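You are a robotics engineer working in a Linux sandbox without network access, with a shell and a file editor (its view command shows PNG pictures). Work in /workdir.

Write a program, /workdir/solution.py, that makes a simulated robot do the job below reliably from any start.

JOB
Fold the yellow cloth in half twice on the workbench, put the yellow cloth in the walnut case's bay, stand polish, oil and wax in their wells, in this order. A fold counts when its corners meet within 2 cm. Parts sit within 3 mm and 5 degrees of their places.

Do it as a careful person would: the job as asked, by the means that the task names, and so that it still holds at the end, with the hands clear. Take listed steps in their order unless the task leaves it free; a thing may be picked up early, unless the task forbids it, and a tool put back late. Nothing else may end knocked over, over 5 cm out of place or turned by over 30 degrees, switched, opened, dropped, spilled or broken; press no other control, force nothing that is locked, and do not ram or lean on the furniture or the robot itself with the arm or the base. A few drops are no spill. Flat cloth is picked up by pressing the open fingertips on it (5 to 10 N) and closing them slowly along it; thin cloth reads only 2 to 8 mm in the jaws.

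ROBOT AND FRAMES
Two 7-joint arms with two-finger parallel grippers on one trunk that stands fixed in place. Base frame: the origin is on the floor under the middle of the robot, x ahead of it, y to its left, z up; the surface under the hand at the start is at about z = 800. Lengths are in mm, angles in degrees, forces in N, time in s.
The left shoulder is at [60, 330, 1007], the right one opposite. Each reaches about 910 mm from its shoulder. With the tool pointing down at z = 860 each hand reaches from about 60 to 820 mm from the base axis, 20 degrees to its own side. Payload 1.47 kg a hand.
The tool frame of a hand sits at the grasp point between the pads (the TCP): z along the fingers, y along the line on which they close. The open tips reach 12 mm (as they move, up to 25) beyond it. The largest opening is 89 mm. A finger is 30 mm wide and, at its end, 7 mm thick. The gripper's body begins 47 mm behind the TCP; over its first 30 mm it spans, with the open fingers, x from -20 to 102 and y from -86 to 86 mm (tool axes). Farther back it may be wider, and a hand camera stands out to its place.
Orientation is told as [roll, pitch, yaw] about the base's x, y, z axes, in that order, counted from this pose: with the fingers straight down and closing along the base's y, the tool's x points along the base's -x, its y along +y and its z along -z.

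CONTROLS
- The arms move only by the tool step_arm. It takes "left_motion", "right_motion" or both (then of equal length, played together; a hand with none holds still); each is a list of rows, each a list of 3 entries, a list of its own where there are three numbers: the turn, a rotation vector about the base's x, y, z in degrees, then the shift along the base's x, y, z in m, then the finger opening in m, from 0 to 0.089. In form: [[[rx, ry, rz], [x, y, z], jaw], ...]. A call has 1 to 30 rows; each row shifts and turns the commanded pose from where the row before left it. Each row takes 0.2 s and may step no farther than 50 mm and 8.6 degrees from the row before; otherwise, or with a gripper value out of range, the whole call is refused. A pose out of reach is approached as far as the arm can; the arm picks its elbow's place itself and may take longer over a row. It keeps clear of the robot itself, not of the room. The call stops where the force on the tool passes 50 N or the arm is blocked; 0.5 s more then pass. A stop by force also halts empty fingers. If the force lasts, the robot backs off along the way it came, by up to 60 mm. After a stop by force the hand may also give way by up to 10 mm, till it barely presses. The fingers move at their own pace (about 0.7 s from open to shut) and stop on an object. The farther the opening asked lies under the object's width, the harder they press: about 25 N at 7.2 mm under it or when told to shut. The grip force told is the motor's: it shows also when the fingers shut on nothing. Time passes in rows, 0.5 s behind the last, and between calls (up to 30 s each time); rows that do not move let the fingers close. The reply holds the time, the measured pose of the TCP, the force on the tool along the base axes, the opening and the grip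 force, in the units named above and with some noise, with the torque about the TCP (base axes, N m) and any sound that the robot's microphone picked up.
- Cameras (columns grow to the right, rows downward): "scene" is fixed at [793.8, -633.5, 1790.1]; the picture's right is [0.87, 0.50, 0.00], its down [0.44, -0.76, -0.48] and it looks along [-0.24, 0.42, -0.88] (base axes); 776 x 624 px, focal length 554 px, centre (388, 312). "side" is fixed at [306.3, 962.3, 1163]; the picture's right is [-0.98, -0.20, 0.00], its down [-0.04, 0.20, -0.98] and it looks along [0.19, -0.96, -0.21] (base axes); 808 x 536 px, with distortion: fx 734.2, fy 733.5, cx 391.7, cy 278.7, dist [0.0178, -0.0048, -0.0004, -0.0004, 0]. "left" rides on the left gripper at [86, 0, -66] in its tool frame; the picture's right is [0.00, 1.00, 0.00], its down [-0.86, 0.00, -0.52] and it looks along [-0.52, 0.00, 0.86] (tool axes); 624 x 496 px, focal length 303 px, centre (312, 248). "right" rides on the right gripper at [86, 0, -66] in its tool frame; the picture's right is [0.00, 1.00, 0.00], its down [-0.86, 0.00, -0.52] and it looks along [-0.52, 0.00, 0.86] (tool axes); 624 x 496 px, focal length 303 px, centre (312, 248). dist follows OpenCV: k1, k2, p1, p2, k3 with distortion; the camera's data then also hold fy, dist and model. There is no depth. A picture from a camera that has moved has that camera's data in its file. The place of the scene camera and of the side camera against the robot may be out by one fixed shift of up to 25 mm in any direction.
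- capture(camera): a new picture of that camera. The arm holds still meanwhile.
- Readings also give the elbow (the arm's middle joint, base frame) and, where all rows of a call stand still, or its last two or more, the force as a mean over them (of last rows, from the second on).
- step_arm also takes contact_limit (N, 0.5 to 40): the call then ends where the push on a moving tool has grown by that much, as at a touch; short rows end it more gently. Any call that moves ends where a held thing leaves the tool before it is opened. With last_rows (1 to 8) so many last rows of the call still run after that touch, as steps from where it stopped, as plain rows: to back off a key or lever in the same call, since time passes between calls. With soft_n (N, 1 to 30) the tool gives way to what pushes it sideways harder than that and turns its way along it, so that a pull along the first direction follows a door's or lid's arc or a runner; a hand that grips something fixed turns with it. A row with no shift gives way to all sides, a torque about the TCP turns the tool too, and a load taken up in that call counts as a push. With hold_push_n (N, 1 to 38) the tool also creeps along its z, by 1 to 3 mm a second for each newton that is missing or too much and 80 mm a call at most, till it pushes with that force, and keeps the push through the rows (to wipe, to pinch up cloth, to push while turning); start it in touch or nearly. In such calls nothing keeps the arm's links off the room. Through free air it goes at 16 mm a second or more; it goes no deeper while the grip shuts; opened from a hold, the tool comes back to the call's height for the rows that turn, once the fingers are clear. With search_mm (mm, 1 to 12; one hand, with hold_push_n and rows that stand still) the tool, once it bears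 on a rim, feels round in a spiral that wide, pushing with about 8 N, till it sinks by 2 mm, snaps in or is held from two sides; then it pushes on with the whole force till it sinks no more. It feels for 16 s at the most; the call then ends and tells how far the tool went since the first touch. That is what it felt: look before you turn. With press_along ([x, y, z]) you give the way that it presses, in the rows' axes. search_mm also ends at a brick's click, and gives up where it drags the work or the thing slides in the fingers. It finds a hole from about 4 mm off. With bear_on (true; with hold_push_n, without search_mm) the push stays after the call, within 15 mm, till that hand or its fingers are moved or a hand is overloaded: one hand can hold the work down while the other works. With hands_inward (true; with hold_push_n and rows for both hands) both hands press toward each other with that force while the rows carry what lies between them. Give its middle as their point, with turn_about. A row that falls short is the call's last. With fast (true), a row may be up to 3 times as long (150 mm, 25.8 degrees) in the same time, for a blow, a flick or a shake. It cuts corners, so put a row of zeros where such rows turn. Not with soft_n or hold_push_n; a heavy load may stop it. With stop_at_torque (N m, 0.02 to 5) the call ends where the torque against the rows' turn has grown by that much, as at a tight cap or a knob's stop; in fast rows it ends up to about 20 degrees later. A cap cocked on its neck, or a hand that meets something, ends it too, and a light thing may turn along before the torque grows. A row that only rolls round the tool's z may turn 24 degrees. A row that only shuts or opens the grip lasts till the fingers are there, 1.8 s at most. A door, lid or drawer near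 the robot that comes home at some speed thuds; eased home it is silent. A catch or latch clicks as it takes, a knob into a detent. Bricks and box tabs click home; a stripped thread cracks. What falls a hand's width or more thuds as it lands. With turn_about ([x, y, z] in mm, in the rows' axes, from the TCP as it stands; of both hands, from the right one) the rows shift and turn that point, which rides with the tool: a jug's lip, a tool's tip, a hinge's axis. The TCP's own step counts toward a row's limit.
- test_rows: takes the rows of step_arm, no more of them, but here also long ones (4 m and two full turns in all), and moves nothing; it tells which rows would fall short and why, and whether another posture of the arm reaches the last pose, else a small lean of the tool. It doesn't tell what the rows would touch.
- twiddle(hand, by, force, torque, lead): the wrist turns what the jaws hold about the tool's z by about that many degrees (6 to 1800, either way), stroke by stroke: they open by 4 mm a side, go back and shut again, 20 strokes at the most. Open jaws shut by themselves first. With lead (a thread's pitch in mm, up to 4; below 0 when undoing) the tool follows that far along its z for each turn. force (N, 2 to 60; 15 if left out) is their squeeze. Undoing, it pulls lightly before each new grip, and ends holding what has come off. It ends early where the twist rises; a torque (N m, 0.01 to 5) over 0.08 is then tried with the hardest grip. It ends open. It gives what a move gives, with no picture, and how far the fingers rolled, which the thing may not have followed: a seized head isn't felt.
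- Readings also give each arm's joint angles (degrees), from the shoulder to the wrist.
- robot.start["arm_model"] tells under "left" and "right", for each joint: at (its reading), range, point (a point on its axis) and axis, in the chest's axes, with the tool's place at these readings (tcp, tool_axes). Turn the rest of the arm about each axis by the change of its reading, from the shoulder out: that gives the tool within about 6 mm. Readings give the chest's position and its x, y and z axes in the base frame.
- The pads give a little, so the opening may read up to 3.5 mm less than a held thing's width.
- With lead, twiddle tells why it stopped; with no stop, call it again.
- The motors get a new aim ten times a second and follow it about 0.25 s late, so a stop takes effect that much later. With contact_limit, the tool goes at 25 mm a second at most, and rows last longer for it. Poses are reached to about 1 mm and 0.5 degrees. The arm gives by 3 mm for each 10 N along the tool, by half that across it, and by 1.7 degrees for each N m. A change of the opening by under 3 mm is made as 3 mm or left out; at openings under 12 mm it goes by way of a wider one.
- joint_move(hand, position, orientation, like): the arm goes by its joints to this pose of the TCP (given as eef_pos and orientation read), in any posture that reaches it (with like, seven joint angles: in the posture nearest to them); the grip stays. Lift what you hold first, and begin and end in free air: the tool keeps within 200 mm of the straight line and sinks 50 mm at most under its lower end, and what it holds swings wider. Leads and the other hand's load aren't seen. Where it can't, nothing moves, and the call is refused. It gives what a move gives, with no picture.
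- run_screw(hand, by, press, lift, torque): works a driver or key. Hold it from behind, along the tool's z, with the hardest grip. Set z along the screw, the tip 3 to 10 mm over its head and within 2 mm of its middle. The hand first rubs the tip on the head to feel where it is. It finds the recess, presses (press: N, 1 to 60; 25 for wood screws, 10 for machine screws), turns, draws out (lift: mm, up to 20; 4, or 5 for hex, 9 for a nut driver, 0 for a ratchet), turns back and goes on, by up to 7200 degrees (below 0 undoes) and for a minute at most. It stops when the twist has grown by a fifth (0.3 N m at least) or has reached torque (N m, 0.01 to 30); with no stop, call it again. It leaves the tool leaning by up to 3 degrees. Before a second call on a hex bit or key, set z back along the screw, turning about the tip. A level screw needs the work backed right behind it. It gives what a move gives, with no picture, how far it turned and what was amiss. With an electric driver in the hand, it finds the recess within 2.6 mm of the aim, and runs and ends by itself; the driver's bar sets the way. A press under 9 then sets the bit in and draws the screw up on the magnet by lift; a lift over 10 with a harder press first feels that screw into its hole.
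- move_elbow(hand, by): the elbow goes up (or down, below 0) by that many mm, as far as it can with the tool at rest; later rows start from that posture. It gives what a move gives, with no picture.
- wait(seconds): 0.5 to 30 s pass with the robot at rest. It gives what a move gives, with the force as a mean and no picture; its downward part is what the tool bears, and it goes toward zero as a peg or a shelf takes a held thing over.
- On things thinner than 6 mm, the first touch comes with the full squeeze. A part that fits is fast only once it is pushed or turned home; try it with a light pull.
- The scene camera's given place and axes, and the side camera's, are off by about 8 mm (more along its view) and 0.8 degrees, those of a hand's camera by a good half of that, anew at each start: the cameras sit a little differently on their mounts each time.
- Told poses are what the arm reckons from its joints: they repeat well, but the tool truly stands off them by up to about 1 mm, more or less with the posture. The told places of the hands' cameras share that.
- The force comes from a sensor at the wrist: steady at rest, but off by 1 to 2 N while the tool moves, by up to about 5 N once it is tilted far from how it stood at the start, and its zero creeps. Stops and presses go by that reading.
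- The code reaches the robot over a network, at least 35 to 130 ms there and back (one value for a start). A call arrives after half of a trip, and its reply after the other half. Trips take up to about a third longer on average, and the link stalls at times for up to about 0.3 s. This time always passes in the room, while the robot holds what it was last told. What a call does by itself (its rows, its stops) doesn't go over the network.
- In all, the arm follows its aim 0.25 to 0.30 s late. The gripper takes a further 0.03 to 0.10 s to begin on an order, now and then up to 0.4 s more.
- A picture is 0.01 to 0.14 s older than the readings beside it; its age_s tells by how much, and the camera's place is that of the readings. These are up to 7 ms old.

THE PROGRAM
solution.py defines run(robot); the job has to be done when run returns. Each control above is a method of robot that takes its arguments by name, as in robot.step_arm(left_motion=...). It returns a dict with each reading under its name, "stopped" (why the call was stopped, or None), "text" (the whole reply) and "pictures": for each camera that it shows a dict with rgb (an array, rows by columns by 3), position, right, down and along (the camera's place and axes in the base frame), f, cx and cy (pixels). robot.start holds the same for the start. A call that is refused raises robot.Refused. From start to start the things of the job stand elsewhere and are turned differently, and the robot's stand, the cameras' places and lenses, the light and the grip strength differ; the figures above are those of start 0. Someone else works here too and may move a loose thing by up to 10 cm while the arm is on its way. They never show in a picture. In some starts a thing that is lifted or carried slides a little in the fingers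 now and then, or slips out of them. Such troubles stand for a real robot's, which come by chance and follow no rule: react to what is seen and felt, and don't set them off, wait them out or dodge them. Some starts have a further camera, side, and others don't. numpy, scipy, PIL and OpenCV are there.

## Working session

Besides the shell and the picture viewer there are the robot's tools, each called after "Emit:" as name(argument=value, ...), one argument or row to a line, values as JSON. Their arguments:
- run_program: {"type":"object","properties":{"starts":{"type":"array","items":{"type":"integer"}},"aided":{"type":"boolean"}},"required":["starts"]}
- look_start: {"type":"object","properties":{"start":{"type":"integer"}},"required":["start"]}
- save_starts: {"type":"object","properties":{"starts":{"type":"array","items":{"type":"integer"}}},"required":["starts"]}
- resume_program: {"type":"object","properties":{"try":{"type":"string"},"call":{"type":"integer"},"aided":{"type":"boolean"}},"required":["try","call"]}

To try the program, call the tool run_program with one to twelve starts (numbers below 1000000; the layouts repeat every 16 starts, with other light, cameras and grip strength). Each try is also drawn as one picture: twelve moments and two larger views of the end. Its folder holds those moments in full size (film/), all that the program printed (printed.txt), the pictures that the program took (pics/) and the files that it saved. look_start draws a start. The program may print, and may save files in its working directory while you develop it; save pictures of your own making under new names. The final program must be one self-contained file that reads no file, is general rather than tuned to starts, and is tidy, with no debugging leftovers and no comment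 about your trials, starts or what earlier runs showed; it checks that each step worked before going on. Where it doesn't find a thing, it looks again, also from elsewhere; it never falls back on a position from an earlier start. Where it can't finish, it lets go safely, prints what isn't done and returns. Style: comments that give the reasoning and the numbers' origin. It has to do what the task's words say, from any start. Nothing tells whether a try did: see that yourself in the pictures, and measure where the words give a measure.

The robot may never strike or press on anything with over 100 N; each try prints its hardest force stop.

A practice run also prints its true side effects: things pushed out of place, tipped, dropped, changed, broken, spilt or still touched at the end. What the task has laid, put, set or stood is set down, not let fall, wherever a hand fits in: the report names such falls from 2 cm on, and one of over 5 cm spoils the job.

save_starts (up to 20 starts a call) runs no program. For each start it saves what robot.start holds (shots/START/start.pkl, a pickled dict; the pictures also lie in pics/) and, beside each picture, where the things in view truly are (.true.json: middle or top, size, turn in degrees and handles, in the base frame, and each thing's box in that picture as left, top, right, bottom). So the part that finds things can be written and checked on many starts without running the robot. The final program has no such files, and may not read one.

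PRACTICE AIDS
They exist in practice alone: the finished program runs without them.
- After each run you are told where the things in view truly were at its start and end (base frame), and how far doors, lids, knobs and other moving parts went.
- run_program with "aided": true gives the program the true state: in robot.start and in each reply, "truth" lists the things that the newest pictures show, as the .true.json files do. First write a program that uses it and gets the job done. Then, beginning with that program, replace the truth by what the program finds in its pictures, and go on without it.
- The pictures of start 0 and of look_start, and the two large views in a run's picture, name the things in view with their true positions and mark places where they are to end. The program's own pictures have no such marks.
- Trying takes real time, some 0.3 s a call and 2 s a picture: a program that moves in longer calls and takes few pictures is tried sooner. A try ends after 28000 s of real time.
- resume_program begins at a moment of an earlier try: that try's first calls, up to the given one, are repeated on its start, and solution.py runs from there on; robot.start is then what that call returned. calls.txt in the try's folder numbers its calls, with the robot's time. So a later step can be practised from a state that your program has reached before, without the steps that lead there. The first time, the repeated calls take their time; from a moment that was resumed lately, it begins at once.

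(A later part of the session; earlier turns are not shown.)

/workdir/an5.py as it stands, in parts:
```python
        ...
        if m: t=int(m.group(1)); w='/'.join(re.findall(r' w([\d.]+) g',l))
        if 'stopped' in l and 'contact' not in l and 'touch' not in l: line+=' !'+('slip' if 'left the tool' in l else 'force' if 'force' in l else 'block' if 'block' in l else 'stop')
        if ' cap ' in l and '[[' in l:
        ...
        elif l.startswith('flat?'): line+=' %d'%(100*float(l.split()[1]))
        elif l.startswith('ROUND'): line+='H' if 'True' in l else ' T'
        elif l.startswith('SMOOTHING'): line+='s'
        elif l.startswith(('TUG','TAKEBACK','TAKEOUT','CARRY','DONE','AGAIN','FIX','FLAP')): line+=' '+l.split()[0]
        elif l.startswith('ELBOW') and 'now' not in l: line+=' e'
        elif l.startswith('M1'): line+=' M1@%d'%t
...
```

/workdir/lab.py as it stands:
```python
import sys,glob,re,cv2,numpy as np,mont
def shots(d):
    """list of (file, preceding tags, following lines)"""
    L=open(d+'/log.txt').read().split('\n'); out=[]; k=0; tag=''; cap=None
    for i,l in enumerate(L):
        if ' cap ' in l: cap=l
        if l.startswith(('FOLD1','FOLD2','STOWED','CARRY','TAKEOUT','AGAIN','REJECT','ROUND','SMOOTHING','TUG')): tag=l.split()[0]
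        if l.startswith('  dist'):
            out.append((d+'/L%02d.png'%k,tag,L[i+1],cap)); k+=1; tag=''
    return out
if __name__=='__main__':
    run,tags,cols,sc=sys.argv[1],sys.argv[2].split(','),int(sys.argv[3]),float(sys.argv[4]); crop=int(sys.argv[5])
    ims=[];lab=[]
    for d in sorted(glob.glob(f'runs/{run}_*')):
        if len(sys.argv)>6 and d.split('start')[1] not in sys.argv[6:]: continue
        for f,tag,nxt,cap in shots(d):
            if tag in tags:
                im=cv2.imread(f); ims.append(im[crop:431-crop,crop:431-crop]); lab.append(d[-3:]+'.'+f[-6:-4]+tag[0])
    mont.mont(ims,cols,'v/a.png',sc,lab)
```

Emit:
run_program(
  starts=[160,161,162,163,164,165,166,167,168,169,170,171],
  aided=true,
)

```text
start 160: the program ran to its end; ended at 742 s after 299 calls; force stops 0; side effects: none; picture: runs/034_start160/film.png
truly, at the start (base frame, mm): yellow cloth middle [577.0, 200.0, 822.0], its own corners [[623.0, 234.0, 801.0], [542.0, 296.0, 801.0], [626.0, 258.0, 815.0], [552.0, 113.0, 805.0]], 21% lying open; workbench top [460.0, -80.0, 802.0], turned -90.0 degrees; walnut case's bay top [559.0, -274.0, 812.0], turned -92.0 degrees; walnut case middle [558.0, -314.0, 818.0], turned -92.0 degrees; guitar polish bottle middle [623.0, -512.0, 854.0], turned -89.0 degrees; fretboard oil bottle middle [548.0, -509.0, 846.0], turned -86.0 degrees; fret wax tin middle [473.0, -506.0, 822.0], turned -92.0 degrees; black neck bolt middle [743.0, 19.0, 840.0], turned -100.0 degrees; mahogany trial block middle [743.0, 19.0, 818.0], turned -100.0 degrees; cardboard sheet middle [622.0, -237.0, 802.0], turned -92.0 degrees; pencil middle [762.0, -152.0, 808.0], turned -84.0 degrees
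truly, at the end (base frame, mm): yellow cloth middle [349.0, 143.0, 813.0], its own corners [[290.0, 102.0, 801.0], [326.0, 111.0, 815.0], [331.0, 114.0, 815.0], [279.0, 172.0, 801.0]], 21% lying open; workbench top [460.0, -80.0, 802.0], turned -90.0 degrees; walnut case's bay top [560.0, -274.0, 812.0], turned -92.0 degrees; walnut case middle [558.0, -314.0, 818.0], turned -92.0 degrees; guitar polish bottle middle [624.0, -512.0, 854.0], turned -89.0 degrees; fretboard oil bottle middle [549.0, -509.0, 846.0], turned -86.0 degrees; fret wax tin middle [474.0, -506.0, 822.0], turned -92.0 degrees; vise jaw middle [208.0, 530.0, 858.0], slid to 80.0 (shut 0.0, open 90.0); vise handle middle [121.0, 530.0, 840.0], turned to 7200.0 degrees (shut 0.0, open 8100.0); oil bottle cap middle [620.0, 620.0, 943.0], turned -80.0 degrees; finishing oil bottle middle [620.0, 620.0, 874.0], turned -80.0 degrees
truly, parts that move: vise jaw slides from 0 (shut) to 90 (open) mm: 80 at the start, 80 to 80 on the way, 80 at the end; vise handle turns from 0 (shut) to 8100 (open) degrees: 7200 at the start, 7200 to 7200 on the way, 7200 at the end; left bench drawer slides from 0 (shut) to 340 (open) mm: 0 at the start, 0 to 0 on the way, 0 at the end

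start 161: the program ran to its end; ended at 565 s after 235 calls; force stops 0; side effects: none; picture: runs/034_start161/film.png
truly, at the start (base frame, mm): yellow cloth middle [592.0, 291.0, 824.0], its own corners [[634.0, 300.0, 801.0], [585.0, 386.0, 801.0], [659.0, 343.0, 801.0], [552.0, 189.0, 804.0]], 22% lying open; workbench top [460.0, -30.0, 802.0], turned -90.0 degrees; walnut case's bay top [563.0, -225.0, 812.0], turned -93.0 degrees; walnut case middle [561.0, -265.0, 818.0], turned -93.0 degrees; guitar polish bottle middle [625.0, -463.0, 854.0], turned -89.0 degrees; fretboard oil bottle middle [550.0, -459.0, 846.0], turned -86.0 degrees; fret wax tin middle [475.0, -456.0, 822.0], turned -93.0 degrees; black neck bolt middle [749.0, 67.0, 840.0], turned -101.0 degrees; long hex key middle [701.0, -457.0, 814.0], turned -15.0 degrees; mahogany trial block middle [749.0, 67.0, 818.0], turned -101.0 degrees; steel threaded insert middle [706.0, -321.0, 810.0], turned -73.0 degrees; cardboard sheet middle [625.0, -187.0, 802.0], turned -92.0 degrees; right bench drawer middle [422.0, -380.0, 678.0], slid to 0.0 (shut 0.0, open 340.0); brass threaded insert middle [740.0, -238.0, 810.0], turned -73.0 degrees; pencil middle [766.0, -104.0, 808.0], turned -85.0 degrees; drill chuck middle [650.0, -800.0, 1132.0], turned to -0.2 degrees (shut 0.0, open 360.0)
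truly, at the end (base frame, mm): yellow cloth middle [335.0, 2.0, 802.0], its own corners [[266.0, -146.0, 801.0], [267.0, 144.0, 810.0], [273.0, 152.0, 802.0], [267.0, -142.0, 801.0]], 50% lying open; workbench top [460.0, -30.0, 802.0], turned -90.0 degrees; walnut case's bay top [564.0, -225.0, 812.0], turned -93.0 degrees; walnut case middle [562.0, -265.0, 818.0], turned -93.0 degrees; guitar polish bottle middle [626.0, -463.0, 854.0], turned -89.0 degrees; fretboard oil bottle middle [551.0, -460.0, 846.0], turned -86.0 degrees; fret wax tin middle [476.0, -456.0, 822.0], turned -93.0 degrees; vise jaw middle [208.0, 580.0, 858.0], slid to 80.0 (shut 0.0, open 90.0); vise handle middle [121.0, 580.0, 840.0], turned to 7200.0 degrees (shut 0.0, open 8100.0); left bench drawer middle [422.0, 200.0, 678.0], slid to 0.0 (shut 0.0, open 340.0)
truly, parts that move: right bench drawer slides from 0 (shut) to 340 (open) mm: 0 at the start, 0 to 0 on the way, 0 at the end; drill chuck turns from 0 (shut) to 360 (open) degrees: -0.2 at the start, -0.2 to -0.2 on the way, -0.2 at the end; left bench drawer slides from 0 (shut) to 340 (open) mm: 0 at the start, 0 to 0 on the way, 0 at the end; vise jaw slides from 0 (shut) to 90 (open) mm: 80 at the start, 80 to 80 on the way, 80 at the end; vise handle turns from 0 (shut) to 8100 (open) degrees: 7200 at the start, 7200 to 7200 on the way, 7200 at the end

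start 162: the program ran to its end; ended at 570 s after 242 calls; force stops 0; side effects: none; picture: runs/034_start162/film.png
truly, at the start (base frame, mm): yellow cloth middle [652.0, 329.0, 820.0], its own corners [[688.0, 338.0, 801.0], [626.0, 420.0, 801.0], [705.0, 352.0, 801.0], [667.0, 214.0, 805.0]], 21% lying open; workbench top [510.0, 20.0, 802.0], turned -90.0 degrees; walnut case's bay top [622.0, -185.0, 812.0], turned -91.0 degrees; walnut case middle [621.0, -225.0, 818.0], turned -91.0 degrees; guitar polish bottle middle [691.0, -420.0, 854.0], turned -87.0 degrees; fretboard oil bottle middle [616.0, -419.0, 846.0], turned -84.0 degrees; fret wax tin middle [541.0, -418.0, 822.0], turned -91.0 degrees; drill chuck middle [700.0, -750.0, 1132.0], turned to -0.2 degrees (shut 0.0, open 360.0); left bench drawer middle [472.0, 250.0, 678.0], slid to 0.0 (shut 0.0, open 340.0); plywood board middle [678.0, -751.0, 977.0], turned -91.0 degrees; grip mat middle [685.0, -765.0, 972.0], its own corners [[552.0, -560.0, 972.0], [552.0, -961.0, 972.0], [760.0, -974.0, 972.0], [850.0, -560.0, 972.0]], 100% lying open; drill press table middle [695.0, -757.0, 954.0], slid to 0.0 (shut 0.0, open 40.0)
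truly, at the end (base frame, mm): yellow cloth middle [398.0, 234.0, 813.0], its own corners [[340.0, 231.0, 801.0], [325.0, 206.0, 801.0], [407.0, 110.0, 801.0], [348.0, 257.0, 800.0]], 24% lying open; workbench top [510.0, 20.0, 802.0], turned -90.0 degrees; walnut case's bay top [623.0, -184.0, 812.0], turned -91.0 degrees; walnut case middle [622.0, -224.0, 818.0], turned -91.0 degrees; guitar polish bottle middle [692.0, -420.0, 854.0], turned -87.0 degrees; fretboard oil bottle middle [617.0, -419.0, 846.0], turned -84.0 degrees; fret wax tin middle [542.0, -418.0, 822.0], turned -91.0 degrees; vise jaw middle [258.0, 630.0, 858.0], slid to 80.0 (shut 0.0, open 90.0); vise handle middle [171.0, 630.0, 840.0], turned to 7200.0 degrees (shut 0.0, open 8100.0); oil bottle cap middle [670.0, 720.0, 943.0], turned -80.0 degrees; finishing oil bottle middle [670.0, 720.0, 874.0], turned -80.0 degrees
truly, parts that move: drill chuck turns from 0 (shut) to 360 (open) degrees: -0.2 at the start, -0.2 to -0.2 on the way, -0.2 at the end; left bench drawer slides from 0 (shut) to 340 (open) mm: 0 at the start, 0 to 0 on the way, 0 at the end; drill press table slides from 0 (shut) to 40 (open) mm: 0 at the start, 0 to 0 on the way, 0 at the end; right bench drawer slides from 0 (shut) to 340 (open) mm: 0 at the start, 0 to 0 on the way, 0 at the end; vise jaw slides from 0 (shut) to 90 (open) mm: 80 at the start, 80 to 80 on the way, 80 at the end; vise handle turns from 0 (shut) to 8100 (open) degrees: 7200 at the start, 7200 to 7200 on the way, 7200 at the end

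start 163: the program ran to its end; ended at 656 s after 292 calls; force stops 0; side effects: none; picture: runs/034_start163/film.png
truly, at the start (base frame, mm): yellow cloth middle [605.0, 319.0, 820.0], its own corners [[644.0, 340.0, 801.0], [573.0, 413.0, 801.0], [623.0, 360.0, 827.0], [622.0, 197.0, 804.0]], 23% lying open; workbench top [460.0, 20.0, 802.0], turned -90.0 degrees; walnut case's bay top [579.0, -184.0, 812.0], turned -90.0 degrees; walnut case middle [579.0, -224.0, 818.0], turned -90.0 degrees; guitar polish bottle middle [653.0, -419.0, 854.0], turned -86.0 degrees; fretboard oil bottle middle [578.0, -420.0, 846.0], turned -83.0 degrees; fret wax tin middle [503.0, -420.0, 822.0], turned -90.0 degrees; plywood board middle [628.0, -751.0, 977.0], turned -91.0 degrees; grip mat middle [635.0, -765.0, 972.0], its own corners [[502.0, -560.0, 972.0], [502.0, -961.0, 972.0], [710.0, -974.0, 972.0], [800.0, -560.0, 972.0]], 100% lying open; drill press table middle [645.0, -756.0, 954.0], slid to 0.0 (shut 0.0, open 40.0); cardboard sheet middle [639.0, -144.0, 802.0], turned -89.0 degrees; black neck bolt middle [750.0, 117.0, 840.0], turned -98.0 degrees
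truly, at the end (base frame, mm): yellow cloth middle [341.0, 251.0, 812.0], its own corners [[280.0, 222.0, 801.0], [291.0, 238.0, 801.0], [280.0, 241.0, 801.0], [279.0, 269.0, 801.0]], 14% lying open; workbench top [460.0, 20.0, 802.0], turned -90.0 degrees; walnut case's bay top [580.0, -184.0, 812.0], turned -90.0 degrees; walnut case middle [580.0, -224.0, 818.0], turned -90.0 degrees; guitar polish bottle middle [654.0, -419.0, 854.0], turned -86.0 degrees; fretboard oil bottle middle [579.0, -419.0, 846.0], turned -83.0 degrees; fret wax tin middle [504.0, -420.0, 822.0], turned -90.0 degrees; vise jaw middle [208.0, 630.0, 858.0], slid to 80.0 (shut 0.0, open 90.0); vise handle middle [121.0, 630.0, 840.0], turned to 7200.0 degrees (shut 0.0, open 8100.0); oil bottle cap middle [620.0, 720.0, 943.0], turned -80.0 degrees; finishing oil bottle middle [620.0, 720.0, 874.0], turned -80.0 degrees
truly, parts that move: drill press table slides from 0 (shut) to 40 (open) mm: 0 at the start, 0 to 0 on the way, 0 at the end; left bench drawer slides from 0 (shut) to 340 (open) mm: 0 at the start, 0 to 0 on the way, 0 at the end; right bench drawer slides from 0 (shut) to 340 (open) mm: 0 at the start, 0 to 0 on the way, 0 at the end; vise jaw slides from 0 (shut) to 90 (open) mm: 80 at the start, 80 to 80 on the way, 80 at the end; vise handle turns from 0 (shut) to 8100 (open) degrees: 7200 at the start, 7200 to 7200 on the way, 7200 at the end

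start 164: the program ran to its end; ended at 591 s after 250 calls; force stops 0; side effects: none; picture: runs/034_start164/film.png
truly, at the start (base frame, mm): yellow cloth middle [609.0, 487.0, 821.0], its own corners [[653.0, 499.0, 801.0], [614.0, 611.0, 801.0], [661.0, 513.0, 827.0], [551.0, 401.0, 801.0]], 21% lying open; workbench top [510.0, 170.0, 802.0], turned -90.0 degrees; walnut case's bay top [617.0, -36.0, 812.0], turned -89.0 degrees; walnut case middle [618.0, -76.0, 818.0], turned -89.0 degrees; guitar polish bottle middle [695.0, -270.0, 854.0], turned -85.0 degrees; fretboard oil bottle middle [620.0, -271.0, 846.0], turned -82.0 degrees; fret wax tin middle [545.0, -273.0, 822.0], turned -89.0 degrees; plywood board middle [678.0, -601.0, 977.0], turned -91.0 degrees; drill chuck middle [700.0, -600.0, 1132.0], turned to -0.2 degrees (shut 0.0, open 360.0); grip mat middle [685.0, -615.0, 972.0], its own corners [[552.0, -410.0, 972.0], [552.0, -811.0, 972.0], [760.0, -824.0, 972.0], [850.0, -410.0, 972.0]], 100% lying open; drill press table middle [695.0, -607.0, 954.0], slid to 0.0 (shut 0.0, open 40.0); drill quill middle [700.0, -600.0, 1240.0], slid to 48.6 (shut 0.0, open 60.0); guitar neck middle [702.0, -863.0, 996.0], turned -90.0 degrees
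truly, at the end (base frame, mm): yellow cloth middle [415.0, 375.0, 817.0], its own corners [[458.0, 374.0, 815.0], [467.0, 404.0, 801.0], [469.0, 291.0, 812.0], [395.0, 220.0, 801.0]], 27% lying open; workbench top [510.0, 170.0, 802.0], turned -90.0 degrees; walnut case's bay top [618.0, -36.0, 812.0], turned -89.0 degrees; walnut case middle [619.0, -76.0, 818.0], turned -89.0 degrees; guitar polish bottle middle [695.0, -270.0, 854.0], turned -85.0 degrees; fretboard oil bottle middle [620.0, -271.0, 846.0], turned -82.0 degrees; fret wax tin middle [545.0, -273.0, 822.0], turned -89.0 degrees; vise jaw middle [258.0, 780.0, 858.0], slid to 80.0 (shut 0.0, open 90.0); vise handle middle [171.0, 780.0, 840.0], turned to 7200.0 degrees (shut 0.0, open 8100.0); oil bottle cap middle [670.0, 870.0, 943.0], turned -80.0 degrees
truly, parts that move: drill chuck turns from 0 (shut) to 360 (open) degrees: -0.2 at the start, -0.2 to -0.2 on the way, -0.2 at the end; drill press table slides from 0 (shut) to 40 (open) mm: 0 at the start, 0 to 0 on the way, 0 at the end; drill quill slides from 0 (shut) to 60 (open) mm: 48.6 at the start, 48.6 to 48.6 on the way, 48.6 at the end; right bench drawer slides from 0 (shut) to 340 (open) mm: 0 at the start, 0 to 0 on the way, 0 at the end; left bench drawer slides from 0 (shut) to 340 (open) mm: 0 at the start, 0 to 0 on the way, 0 at the end; vise jaw slides from 0 (shut) to 90 (open) mm: 80 at the start, 80 to 80 on the way, 80 at the end; vise handle turns from 0 (shut) to 8100 (open) degrees: 7200 at the start, 7200 to 7200 on the way, 7200 at the end

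start 165: the program ran to its end; ended at 654 s after 274 calls; force stops 0; side effects: none; picture: runs/034_start165/film.png
truly, at the start (base frame, mm): yellow cloth middle [669.0, 200.0, 817.0], its own corners [[698.0, 209.0, 801.0], [650.0, 285.0, 801.0], [712.0, 264.0, 805.0], [630.0, 132.0, 811.0]], 22% lying open; workbench top [510.0, -130.0, 802.0], turned -90.0 degrees; walnut case's bay top [622.0, -310.0, 812.0], turned -91.0 degrees; walnut case middle [621.0, -350.0, 818.0], turned -91.0 degrees; guitar polish bottle middle [692.0, -546.0, 854.0], turned -87.0 degrees; fretboard oil bottle middle [617.0, -545.0, 846.0], turned -84.0 degrees; fret wax tin middle [542.0, -545.0, 822.0], turned -91.0 degrees; black neck bolt middle [797.0, -12.0, 840.0], turned -99.0 degrees; mahogany trial block middle [797.0, -12.0, 818.0], turned -99.0 degrees
truly, at the end (base frame, mm): yellow cloth middle [396.0, 98.0, 810.0], its own corners [[431.0, 22.0, 801.0], [330.0, 157.0, 801.0], [318.0, 120.0, 801.0], [321.0, 101.0, 803.0]], 23% lying open; workbench top [510.0, -130.0, 802.0], turned -90.0 degrees; walnut case's bay top [622.0, -312.0, 812.0], turned -90.0 degrees; walnut case middle [622.0, -352.0, 818.0], turned -90.0 degrees; guitar polish bottle middle [693.0, -548.0, 854.0], turned -87.0 degrees; fretboard oil bottle middle [618.0, -548.0, 846.0], turned -84.0 degrees; fret wax tin middle [543.0, -547.0, 822.0], turned -90.0 degrees; vise jaw middle [258.0, 480.0, 858.0], slid to 80.0 (shut 0.0, open 90.0); vise handle middle [171.0, 480.0, 840.0], turned to 7200.0 degrees (shut 0.0, open 8100.0); oil bottle cap middle [670.0, 570.0, 943.0], turned -80.0 degrees; finishing oil bottle middle [670.0, 570.0, 874.0], turned -80.0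 degrees
truly, parts that move: vise jaw slides from 0 (shut) to 90 (open) mm: 80 at the start, 80 to 80 on the way, 80 at the end; vise handle turns from 0 (shut) to 8100 (open) degrees: 7200 at the start, 7200 to 7200 on the way, 7200 at the end; left bench drawer slides from 0 (shut) to 340 (open) mm: 0 at the start, 0 to 0 on the way, 0 at the end

start 166: the program ran to its end; ended at 490 s after 234 calls; force stops 0; side effects: none; picture: runs/034_start166/film.png
truly, at the start (base frame, mm): yellow cloth middle [651.0, 343.0, 819.0], its own corners [[699.0, 365.0, 801.0], [617.0, 427.0, 801.0], [708.0, 338.0, 812.0], [635.0, 221.0, 805.0]], 21% lying open; workbench top [510.0, 20.0, 802.0], turned -90.0 degrees; walnut case's bay top [614.0, -183.0, 812.0], turned -90.0 degrees; walnut case middle [614.0, -223.0, 818.0], turned -90.0 degrees; guitar polish bottle middle [688.0, -417.0, 854.0], turned -86.0 degrees; fretboard oil bottle middle [613.0, -418.0, 846.0], turned -83.0 degrees; fret wax tin middle [538.0, -418.0, 822.0], turned -90.0 degrees; drill chuck middle [700.0, -750.0, 1132.0], turned to -0.2 degrees (shut 0.0, open 360.0); plywood board middle [678.0, -751.0, 977.0], turned -91.0 degrees; drill quill middle [700.0, -750.0, 1240.0], slid to 48.6 (shut 0.0, open 60.0); grip mat middle [685.0, -765.0, 972.0], its own corners [[552.0, -560.0, 972.0], [552.0, -961.0, 972.0], [760.0, -974.0, 972.0], [850.0, -560.0, 972.0]], 100% lying open; cardboard sheet middle [674.0, -142.0, 802.0], turned -89.0 degrees; drill press table middle [695.0, -757.0, 954.0], slid to 0.0 (shut 0.0, open 40.0)
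truly, at the end (base frame, mm): yellow cloth middle [609.0, -195.0, 816.0], its own corners [[535.0, -135.0, 830.0], [532.0, -129.0, 824.0], [535.0, -138.0, 814.0], [532.0, -137.0, 812.0]], 25% lying open; workbench top [510.0, 20.0, 802.0], turned -90.0 degrees; walnut case's bay top [614.0, -183.0, 812.0], turned -90.0 degrees; walnut case middle [614.0, -223.0, 818.0], turned -90.0 degrees; guitar polish bottle middle [684.0, -322.0, 862.0], turned -86.0 degrees; fretboard oil bottle middle [625.0, -322.0, 854.0], turned -83.0 degrees; fret wax tin middle [554.0, -323.0, 830.0], turned 150.0 degrees; cardboard sheet middle [675.0, -142.0, 802.0], turned -89.0 degrees; steel threaded insert middle [762.0, -272.0, 810.0], turned -70.0 degrees; long hex key middle [764.0, -408.0, 814.0], turned -12.0 degrees; brass threaded insert middle [792.0, -187.0, 810.0], turned -70.0 degrees
truly, parts that move: drill chuck turns from 0 (shut) to 360 (open) degrees: -0.2 at the start, -0.2 to -0.2 on the way, -0.2 at the end; drill quill slides from 0 (shut) to 60 (open) mm: 48.6 at the start, 48.6 to 48.6 on the way, 48.6 at the end; drill press table slides from 0 (shut) to 40 (open) mm: 0 at the start, 0 to 0 on the way, 0 at the end; vise jaw slides from 0 (shut) to 90 (open) mm: 80 at the start, 80 to 80 on the way, 80 at the end; vise handle turns from 0 (shut) to 8100 (open) degrees: 7200 at the start, 7200 to 7200 on the way, 7200 at the end; right bench drawer slides from 0 (shut) to 340 (open) mm: 0 at the start, 0 to 0 on the way, 0 at the end

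start 167: the program ran to its end; ended at 681 s after 289 calls; force stops 0; side effects: none; picture: runs/034_start167/film.png
truly, at the start (base frame, mm): yellow cloth middle [602.0, 224.0, 819.0], its own corners [[644.0, 247.0, 801.0], [580.0, 339.0, 801.0], [634.0, 304.0, 816.0], [589.0, 79.0, 804.0]], 26% lying open; workbench top [510.0, -80.0, 802.0], turned -90.0 degrees; walnut case's bay top [617.0, -268.0, 812.0], turned -91.0 degrees; walnut case middle [617.0, -308.0, 818.0], turned -91.0 degrees; guitar polish bottle middle [687.0, -504.0, 854.0], turned -87.0 degrees; fretboard oil bottle middle [612.0, -503.0, 846.0], turned -84.0 degrees; fret wax tin middle [537.0, -502.0, 822.0], turned -91.0 degrees; black neck bolt middle [794.0, 30.0, 840.0], turned -99.0 degrees; mahogany trial block middle [794.0, 30.0, 818.0], turned -99.0 degrees
truly, at the end (base frame, mm): yellow cloth middle [394.0, 148.0, 811.0], its own corners [[343.0, 206.0, 801.0], [422.0, 24.0, 801.0], [315.0, 126.0, 801.0], [315.0, 130.0, 801.0]], 25% lying open; workbench top [510.0, -80.0, 802.0], turned -90.0 degrees; walnut case's bay top [618.0, -268.0, 812.0], turned -91.0 degrees; walnut case middle [617.0, -308.0, 818.0], turned -91.0 degrees; guitar polish bottle middle [687.0, -504.0, 854.0], turned -87.0 degrees; fretboard oil bottle middle [612.0, -503.0, 846.0], turned -84.0 degrees; fret wax tin middle [538.0, -502.0, 822.0], turned -91.0 degrees; vise jaw middle [258.0, 530.0, 858.0], slid to 80.0 (shut 0.0, open 90.0); vise handle middle [171.0, 530.0, 840.0], turned to 7200.0 degrees (shut 0.0, open 8100.0); finishing oil bottle middle [670.0, 620.0, 874.0], turned -80.0 degrees
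truly, parts that move: vise jaw slides from 0 (shut) to 90 (open) mm: 80 at the start, 80 to 80 on the way, 80 at the end; vise handle turns from 0 (shut) to 8100 (open) degrees: 7200 at the start, 7200 to 7200 on the way, 7200 at the end; left bench drawer slides from 0 (shut) to 340 (open) mm: 0 at the start, 0 to 0 on the way, 0 at the end

start 168: the program ran to its end; ended at 613 s after 253 calls; force stops 0; side effects: none; picture: runs/034_start168/film.png
truly, at the start (base frame, mm): yellow cloth middle [575.0, 291.0, 822.0], its own corners [[617.0, 304.0, 801.0], [558.0, 395.0, 801.0], [597.0, 330.0, 832.0], [554.0, 179.0, 805.0]], 23% lying open; workbench top [460.0, -30.0, 802.0], turned -90.0 degrees; walnut case's bay top [564.0, -243.0, 812.0], turned -91.0 degrees; walnut case middle [563.0, -283.0, 818.0], turned -91.0 degrees; guitar polish bottle middle [630.0, -479.0, 854.0], turned -88.0 degrees; fretboard oil bottle middle [555.0, -478.0, 846.0], turned -85.0 degrees; fret wax tin middle [480.0, -476.0, 822.0], turned -91.0 degrees; black neck bolt middle [744.0, 53.0, 840.0], turned -99.0 degrees; mahogany trial block middle [744.0, 53.0, 818.0], turned -99.0 degrees; plywood board middle [628.0, -801.0, 977.0], turned -91.0 degrees; grip mat middle [635.0, -815.0, 972.0], its own corners [[502.0, -610.0, 972.0], [502.0, -1011.0, 972.0], [710.0, -1024.0, 972.0], [800.0, -610.0, 972.0]], 100% lying open; drill chuck middle [650.0, -800.0, 1132.0], turned to -0.2 degrees (shut 0.0, open 360.0); cardboard sheet middle [626.0, -204.0, 802.0], turned -91.0 degrees; drill press table middle [645.0, -806.0, 954.0], slid to 0.0 (shut 0.0, open 40.0); pencil middle [765.0, -118.0, 808.0], turned -83.0 degrees; drill quill middle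 [650.0, -800.0, 1240.0], slid to 48.6 (shut 0.0, open 60.0)
truly, at the end (base frame, mm): yellow cloth middle [343.0, 179.0, 812.0], its own corners [[281.0, 186.0, 802.0], [279.0, 189.0, 801.0], [265.0, 178.0, 805.0], [285.0, 227.0, 810.0]], 17% lying open; workbench top [460.0, -30.0, 802.0], turned -90.0 degrees; walnut case's bay top [565.0, -247.0, 812.0], turned -91.0 degrees; walnut case middle [564.0, -287.0, 818.0], turned -91.0 degrees; guitar polish bottle middle [632.0, -484.0, 854.0], turned -88.0 degrees; fretboard oil bottle middle [557.0, -482.0, 846.0], turned -85.0 degrees; fret wax tin middle [482.0, -480.0, 822.0], turned -91.0 degrees; vise jaw middle [208.0, 580.0, 858.0], slid to 80.0 (shut 0.0, open 90.0); vise handle middle [121.0, 580.0, 840.0], turned to 7200.0 degrees (shut 0.0, open 8100.0); finishing oil bottle middle [620.0, 670.0, 874.0], turned -80.0 degrees
truly, parts that move: drill chuck turns from 0 (shut) to 360 (open) degrees: -0.2 at the start, -0.2 to -0.2 on the way, -0.2 at the end; drill press table slides from 0 (shut) to 40 (open) mm: 0 at the start, 0 to 0 on the way, 0 at the end; drill quill slides from 0 (shut) to 60 (open) mm: 48.6 at the start, 48.6 to 48.6 on the way, 48.6 at the end; vise jaw slides from 0 (shut) to 90 (open) mm: 80 at the start, 80 to 80 on the way, 80 at the end; vise handle turns from 0 (shut) to 8100 (open) degrees: 7200 at the start, 7200 to 7200 on the way, 7200 at the end; right bench drawer slides from 0 (shut) to 340 (open) mm: 0 at the start, 0 to 0 on the way, 0 at the end

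start 169: the program ran to its end; ended at 560 s after 244 calls; force stops 0; side effects: none; picture: runs/034_start169/film.png
truly, at the start (base frame, mm): yellow cloth middle [680.0, 196.0, 823.0], its own corners [[731.0, 216.0, 801.0], [656.0, 312.0, 801.0], [735.0, 246.0, 824.0], [640.0, 72.0, 805.0]], 21% lying open; workbench top [560.0, -130.0, 802.0], turned -90.0 degrees; walnut case's bay top [659.0, -322.0, 812.0], turned -92.0 degrees; walnut case middle [657.0, -362.0, 818.0], turned -92.0 degrees; guitar polish bottle middle [724.0, -559.0, 854.0], turned -88.0 degrees; fretboard oil bottle middle [649.0, -557.0, 846.0], turned -85.0 degrees; fret wax tin middle [574.0, -555.0, 822.0], turned -92.0 degrees
truly, at the end (base frame, mm): yellow cloth middle [670.0, -336.0, 816.0], its own corners [[607.0, -264.0, 812.0], [605.0, -265.0, 813.0], [603.0, -256.0, 824.0], [602.0, -275.0, 827.0]], 26% lying open; workbench top [560.0, -130.0, 802.0], turned -90.0 degrees; walnut case's bay top [661.0, -324.0, 812.0], turned -92.0 degrees; walnut case middle [659.0, -364.0, 818.0], turned -92.0 degrees; guitar polish bottle middle [723.0, -466.0, 862.0], turned -84.0 degrees; fretboard oil bottle middle [666.0, -464.0, 854.0], turned -85.0 degrees; fret wax tin middle [596.0, -461.0, 830.0], turned -152.0 degrees; cardboard sheet middle [721.0, -285.0, 802.0], turned -91.0 degrees; steel threaded insert middle [804.0, -417.0, 810.0], turned -72.0 degrees; vise jaw middle [308.0, 480.0, 858.0], slid to 80.0 (shut 0.0, open 90.0); long hex key middle [801.0, -553.0, 814.0], turned -14.0 degrees; vise handle middle [221.0, 480.0, 840.0], turned to 7200.0 degrees (shut 0.0, open 8100.0); brass threaded insert middle [837.0, -333.0, 810.0],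 turned -72.0 degrees; right bench drawer middle [521.0, -480.0, 678.0], slid to 0.0 (shut 0.0, open 340.0)
truly, parts that move: vise jaw slides from 0 (shut) to 90 (open) mm: 80 at the start, 80 to 80 on the way, 80 at the end; vise handle turns from 0 (shut) to 8100 (open) degrees: 7200 at the start, 7200 to 7200 on the way, 7200 at the end; right bench drawer slides from 0 (shut) to 340 (open) mm: 0 at the start, 0 to 0 on the way, 0 at the end; left bench drawer slides from 0 (shut) to 340 (open) mm: 0 at the start, 0 to 0 on the way, 0 at the end; drill press table slides from 0 (shut) to 40 (open) mm: 0 at the start, 0 to 0 on the way, 0 at the end; drill chuck turns from 0 (shut) to 360 (open) degrees: -0.2 at the start, -0.2 to -0.2 on the way, -0.2 at the end

start 170: the program ran to its end; ended at 578 s after 247 calls; force stops 0; side effects: none; picture: runs/034_start170/film.png
truly, at the start (base frame, mm): yellow cloth middle [561.0, 266.0, 823.0], its own corners [[610.0, 275.0, 801.0], [569.0, 387.0, 801.0], [623.0, 303.0, 808.0], [513.0, 222.0, 801.0]], 22% lying open; workbench top [460.0, -30.0, 802.0], turned -90.0 degrees; walnut case's bay top [572.0, -240.0, 812.0], turned -90.0 degrees; walnut case middle [572.0, -280.0, 818.0], turned -90.0 degrees; guitar polish bottle middle [645.0, -475.0, 854.0], turned -87.0 degrees; fretboard oil bottle middle [570.0, -475.0, 846.0], turned -84.0 degrees; fret wax tin middle [495.0, -475.0, 822.0], turned -90.0 degrees; cardboard sheet middle [634.0, -200.0, 802.0], turned -90.0 degrees; steel threaded insert middle [720.0, -330.0, 810.0], turned -70.0 degrees; black neck bolt middle [747.0, 59.0, 840.0], turned -98.0 degrees; brass threaded insert middle [750.0, -246.0, 810.0],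 turned -70.0 degrees; mahogany trial block middle [747.0, 59.0, 818.0], turned -98.0 degrees; long hex key middle [721.0, -466.0, 814.0], turned -12.0 degrees; pencil middle [771.0, -111.0, 808.0], turned -82.0 degrees
truly, at the end (base frame, mm): yellow cloth middle [301.0, 54.0, 807.0], its own corners [[363.0, -75.0, 801.0], [369.0, 41.0, 804.0], [232.0, 221.0, 801.0], [277.0, -30.0, 801.0]], 41% lying open; workbench top [460.0, -30.0, 802.0], turned -90.0 degrees; walnut case's bay top [573.0, -240.0, 812.0], turned -90.0 degrees; walnut case middle [572.0, -280.0, 818.0], turned -90.0 degrees; guitar polish bottle middle [645.0, -475.0, 854.0], turned -87.0 degrees; fretboard oil bottle middle [570.0, -475.0, 846.0], turned -84.0 degrees; fret wax tin middle [495.0, -475.0, 822.0], turned -90.0 degrees; vise jaw middle [208.0, 580.0, 858.0], slid to 80.0 (shut 0.0, open 90.0); vise handle middle [121.0, 580.0, 840.0], turned to 7200.0 degrees (shut 0.0, open 8100.0); finishing oil bottle middle [620.0, 670.0, 874.0], turned -80.0 degrees
truly, parts that move: vise jaw slides from 0 (shut) to 90 (open) mm: 80 at the start, 80 to 80 on the way, 80 at the end; vise handle turns from 0 (shut) to 8100 (open) degrees: 7200 at the start, 7200 to 7200 on the way, 7200 at the end

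start 171: the program ran to its end; ended at 603 s after 303 calls; force stops 0; side effects: none; picture: runs/034_start171/film.png
truly, at the start (base frame, mm): yellow cloth middle [626.0, 340.0, 820.0], its own corners [[664.0, 367.0, 801.0], [594.0, 449.0, 811.0], [676.0, 392.0, 819.0], [563.0, 245.0, 804.0]], 24% lying open; workbench top [510.0, 20.0, 802.0], turned -90.0 degrees; walnut case's bay top [627.0, -177.0, 812.0], turned -91.0 degrees; walnut case middle [626.0, -217.0, 818.0], turned -91.0 degrees; guitar polish bottle middle [694.0, -414.0, 854.0], turned -88.0 degrees; fretboard oil bottle middle [619.0, -412.0, 846.0], turned -85.0 degrees; fret wax tin middle [544.0, -410.0, 822.0], turned -91.0 degrees; plywood board middle [678.0, -751.0, 977.0], turned -91.0 degrees; drill chuck middle [700.0, -750.0, 1132.0], turned to -0.2 degrees (shut 0.0, open 360.0); grip mat middle [685.0, -765.0, 972.0], its own corners [[552.0, -560.0, 972.0], [552.0, -961.0, 972.0], [760.0, -974.0, 972.0], [850.0, -560.0, 972.0]], 100% lying open; drill press table middle [695.0, -757.0, 954.0], slid to 0.0 (shut 0.0, open 40.0); drill quill middle [700.0, -750.0, 1240.0], slid to 48.6 (shut 0.0, open 60.0)
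truly, at the end (base frame, mm): yellow cloth middle [638.0, -198.0, 816.0], its own corners [[562.0, -133.0, 814.0], [578.0, -130.0, 825.0], [582.0, -135.0, 827.0], [560.0, -131.0, 812.0]], 26% lying open; workbench top [510.0, 20.0, 802.0], turned -90.0 degrees; walnut case's bay top [627.0, -177.0, 812.0], turned -91.0 degrees; walnut case middle [626.0, -217.0, 818.0], turned -91.0 degrees; guitar polish bottle middle [692.0, -318.0, 862.0], turned -88.0 degrees; fretboard oil bottle middle [635.0, -317.0, 854.0], turned -85.0 degrees; fret wax tin middle [564.0, -315.0, 830.0], turned -94.0 degrees; cardboard sheet middle [689.0, -139.0, 802.0], turned -91.0 degrees; steel threaded insert middle [773.0, -271.0, 810.0], turned -71.0 degrees; long hex key middle [770.0, -407.0, 814.0], turned -13.0 degrees; brass threaded insert middle [805.0, -187.0, 810.0], turned -71.0 degrees; right bench drawer middle [471.0, -330.0, 678.0], slid to 0.0 (shut 0.0, open 340.0); left bench drawer middle [472.0, 250.0, 678.0], slid to 0.0 (shut 0.0, open 340.0)
truly, parts that move: drill chuck turns from 0 (shut) to 360 (open) degrees: -0.2 at the start, -0.2 to -0.2 on the way, -0.2 at the end; drill press table slides from 0 (shut) to 40 (open) mm: 0 at the start, 0 to 0 on the way, 0 at the end; drill quill slides from 0 (shut) to 60 (open) mm: 48.6 at the start, 48.6 to 48.6 on the way, 48.6 at the end; left bench drawer slides from 0 (shut) to 340 (open) mm: 0 at the start, 0 to 0 on the way, 0 at the end; right bench drawer slides from 0 (shut) to 340 (open) mm: 0 at the start, 0 to 0 on the way, 0 at the end; vise jaw slides from 0 (shut) to 90 (open) mm: 80 at the start, 80 to 80 on the way, 80 at the end; vise handle turns from 0 (shut) to 8100 (open) degrees: 7200 at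 the start, 7200 to 7200 on the way, 7200 at the end
```

```bash
cd /workdir && sed -i "s/if 'stopped' in l and 'contact' not in l and 'touch' not in l:/if 'stopped' in l and 'contact' not in l and 'touch' not in l and state!='T':/; s/elif l.startswith('ROUND'): line+='H' if 'True' in l else ' T'/elif l.startswith('ROUND'): line+='H' if 'True' in l else 'T'; state='T'\n        elif l.startswith('LAY'): state=''\n        elif l.startswith('SCOOPED'): line+='y' if float(l.split()[-1])>=0.005 else ''\n        elif l.startswith('CARRY'): line+=' '+l.replace(' ',':')/; s/elif l.startswith('ELBOW') and 'now' not in l: line+=' e'/elif l.startswith('ELBOW'): pass/" an5.py && python3 an5.py 034
```

```text
160: 17 49T 34T 31T 48T 93H 101s 101 TUG 102 M1@271 g9/5 M2[0,8] w3.2/3.5 z38,40 g10/10 M2[2,8] w4.0/3.2 z40,48 g10/16 REJ[263,143,274,145][1,0,0,5][5,2,3,7]-4
     46T 82H 77H 85H 78H 92T 102 TUG 102 M1@571 g3/5 M2[2.5,14] w10.5/3.2 z31,43y g7/21 M2[2.5,14] w4.5/3.5 z42,48 MAX36 REJ[159,145,167,148][13,10,3,1][3,21,6,2]-7
     MAX33 REJ[162,149,166,156][13,10,9,2][5,18,13,4]0
     CARRY:scoop:straight MAX33 REJ[154,133,158,167][13,25,17,2][20,4,21,2]-1
     MAX36 REJ[150,148,168,154][14,26,21,1][8,15,23,1]-10
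     TAKEOUT 19 UNF
161: 17 36T 40T 69T 92H 94H 94H 101s 101 M1@269 g19/15 REJ[295,143,301,144][1,2,4,1][11,4,14,3]0
     51T 51T 57T TAKEBACK 32T 63T 100s 100H 101s 101 M1@534 g12/4 REJ[290,143,299,145][1,0,2,1][1,3,11,5]0
     51 UNF
162: 16 40T 69T 100s 100 TUG 101 M1@159 g6/3 M2[4,8] w3.5/2.0 z1,28y g7/13 M2[4,8] w12.5/6.6 z15,26y g7/13 M2[4,8] w9.8/2.7 z19,32 g7/20 REJ[258,144,274,143][1,1,1,3][1,1,4,5]-4
     46T 49T 47T 97s 99H 99s 100 M1@431 g4/2 M2[2.5,14] w2.7/2.7 z27,37 MAX21 MAX18 CARRY:scoop:straighty MAX20 MAX21 REJ[143,154,146,148][9,1,0,5][19,1,12,0]-1
     TAKEOUT 25 UNF
163: 21 43T 67T 90T 99H 92T 99s 100 TUG 102H 90H 103s 103H 103s 103 M1@379 g13/9 M2[4,15] w2.9/3.6 z36,39 g13/20 REJ[290,143,292,145][1,2,1,7][9,11,10,11]-3
     50T 99s 99H 101 M1@516 g10/5 M2[2.5,14] w3.1/3.1 z20,53 MAX32 REJ[141,156,162,146][1,11,2,0][1,13,16,2]-4
     MAX32 REJ[140,156,163,145][10,7,3,1][1,13,17,3]-4
     CARRY:scoop:straight MAX28 REJ[144,156,167,141][7,7,3,4][4,17,15,6]-10
     MAX27 REJ[152,146,161,144][2,7,2,4][10,10,12,5]-3
     TAKEOUT 13 UNF
164: 18 36T 49T 97s 98 M1@133 g26/8 REJ[287,132,301,150][10,12,4,1][0,0,16,6]4
     50T 53T 97H 101s 103 TUG 103 M1@296 g5/1 M2[2.5,14] w3.2/2.4 z16,21y g10/22 M2[2.5,14] w10.8/2.4 z16,26y g13/21 M2[2.5,14] w10.5/3.5 z31,33 MAX36 REJ[163,154,156,149][15,7,1,0][2,21,0,0]0
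     MAX40 REJ[165,157,156,153][15,7,1,0][3,21,1,2]1
     CARRY:side:straight MAX55 REJ[124,150,165,108][18,4,6,7][6,3,16,2]10
     MAX58 REJ[136,138,162,126][13,3,5,9][0,5,6,14]4
     TAKEOUT 20 37T 39T 36 26 UNF
165: 17 37T 39T 52T 82T 97H 89H 103s 103 M1@261 g5/5 M2[4,15] w3.1/3.7 z26,29 g5/11 M2[4,15] w10.9/2.7 z28,36 g5/10 M2[2,8] w10.9/9.9 z1,30y g4/17 M2[2,15] w3.1/2.7 z29,41 g5/10 REJ[266,144,276,146][3,0,2,2][5,0,2,4]-16
     48T 52T 91H 100s 102 M1@497 g7/5 M2[2.5,14] w3.1/7.1 z1,39y g6/3 M2[2.5,14] w10.9/2.4 z28,43 MAX24 MAX24 CARRY:side:straight MAX21 REJ[127,157,147,121][13,3,0,20][2,18,2,9]-17
     MAX35 REJ[143,146,123,126][1,2,2,6][9,10,1,2]0
     TAKEOUT 22 UNF
166: 19 37T 84T 98s 100 M1@132 g7/7 M2[2,8] w3.2/9.5 z1,36y g6/1 M2[2,15] w2.7/2.7 z27,38 g6/5 M2[0,8] w3.2/3.6 z28,34 g6/4 REJ[256,144,282,147][1,2,4,6][0,13,1,9]-12
     46T 48T 101 M1@302 g1/2 M2[2.5,14] w3.2/4.1 z33,35 MAX19 MAX17 CARRY:scoop:S MAX18 MAX18 !force !force !force !force !force DONE
167: 21 34T 46T 95H 100H 101H 102s 102 M1@244 g1/22 M2[2,8] w2.9/2.9 z27,54 g1/29 M2[4,15] w11.2/2.9 z34,59 g2/34 REJ[273,144,288,144][2,1,2,3][0,13,3,11]-9
     48T 49T 47T 41T 74H 62T 99s 99 M1@549 g5/19 M2[2.5,14] w3.2/2.3 z27,55 MAX22 MAX19 CARRY:scoop:straighty MAX19 MAX18 TAKEOUT 24 UNF
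168: 21 62T 91H 98s 100 M1@134 g12/10 M2[4,15] w10.9/11.3 z26,48 g12/5 M2[2,8] w3.1/3.9 z29,34 g12/21 M2[2,8] w3.5/3.1 z26,33 g12/21 M2[2.5,14] w3.1/3.1 z28,34 MAX39 REJ[163,146,155,148][15,14,1,0][2,21,4,1]7
     MAX42 REJ[165,129,156,165][13,36,1,0][14,6,11,0]16
     CARRY:side:S MAX33 MAX34 REJ[165,141,148,151][5,2,1,0][8,3,5,1]-2
     TAKEOUT 14 27T 38T 100s 101 M1@473 g5/6 M2[2.5,14] w3.1/2.0 z39,53 MAX21 MAX20 CARRY:side:straight MAX21 REJ[104,156,159,124][24,3,3,7][1,5,12,5]-18
     MAX45 REJ[129,145,144,121][4,1,2,2][4,4,6,1]-3
     TAKEOUT 14 UNF
169: 19 37T 48T 99s 101 M1@146 g5/3 M2[4,8] w2.3/3.1 z26,30 g6/25 M2[0,15] w3.1/8.8 z1,28y g7/32 REJ[283,145,268,144][1,0,2,1][6,1,4,3]-10
     48T 98s 100H 101s 101H 102s 102 M1@380 g7/2 M2[2.5,14] w3.9/3.6 z26,35 MAX24 REJ[151,159,154,146][15,5,0,1][0,22,5,4]-3
     MAX22 REJ[149,158,157,146][14,4,2,1][0,21,4,4]-3
     CARRY:scoop:S MAX19 MAX19 !force !force !force DONE
170: 18 43T 42T 92H 92T 99s 100 TUG 100 M1@185 g10/6 M2[2,15] w2.9/2.9 z30,38 g17/26 REJ[268,140,291,147][2,0,3,1][2,4,7,8]0
     48T 48T 55T 102s 102 M1@353 g4/5 M2[2.5,14] w2.9/2.9 z31,54 MAX22 REJ[124,143,153,146][3,7,1,0][0,8,3,3]10
     MAX23 REJ[125,143,153,147][3,6,1,0][0,9,3,2]10
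     CARRY:side:S MAX22 REJ[122,146,147,133][10,7,1,4][6,14,5,3]-10
     MAX26 REJ[139,145,145,132][10,1,1,1][8,13,4,1]-4
     TAKEOUT 14 42T 42T 40 UNF
171: 21 35T 45T 44T 48T 56T 56T 63T 81T 74T 99s 100 TUG 100 M1@362 g3/10 M2[2.5,14] w2.3/2.7 z27,53 MAX24 REJ[133,143,143,145][2,3,1,1][2,0,13,1]8
     MAX24 REJ[133,142,144,145][2,4,1,1][2,0,13,1]8
     CARRY:side:straight MAX22 REJ[135,152,152,130][1,5,0,5][6,8,12,4]-5
     MAX26 !force !force !force !force UNF
```

```bash
cd /workdir && python3 lab.py 034 STOWED,SMOOTHED 6 0.9 90; sed -i "s/'FOLD2','STOWED'/'FOLD2','SMOOTHED','PRESSED','STOWED'/" lab.py;  python3 lab.py 034 STOWED,SMOOTHED 6 0.9 90
```

```text
(no output)
```

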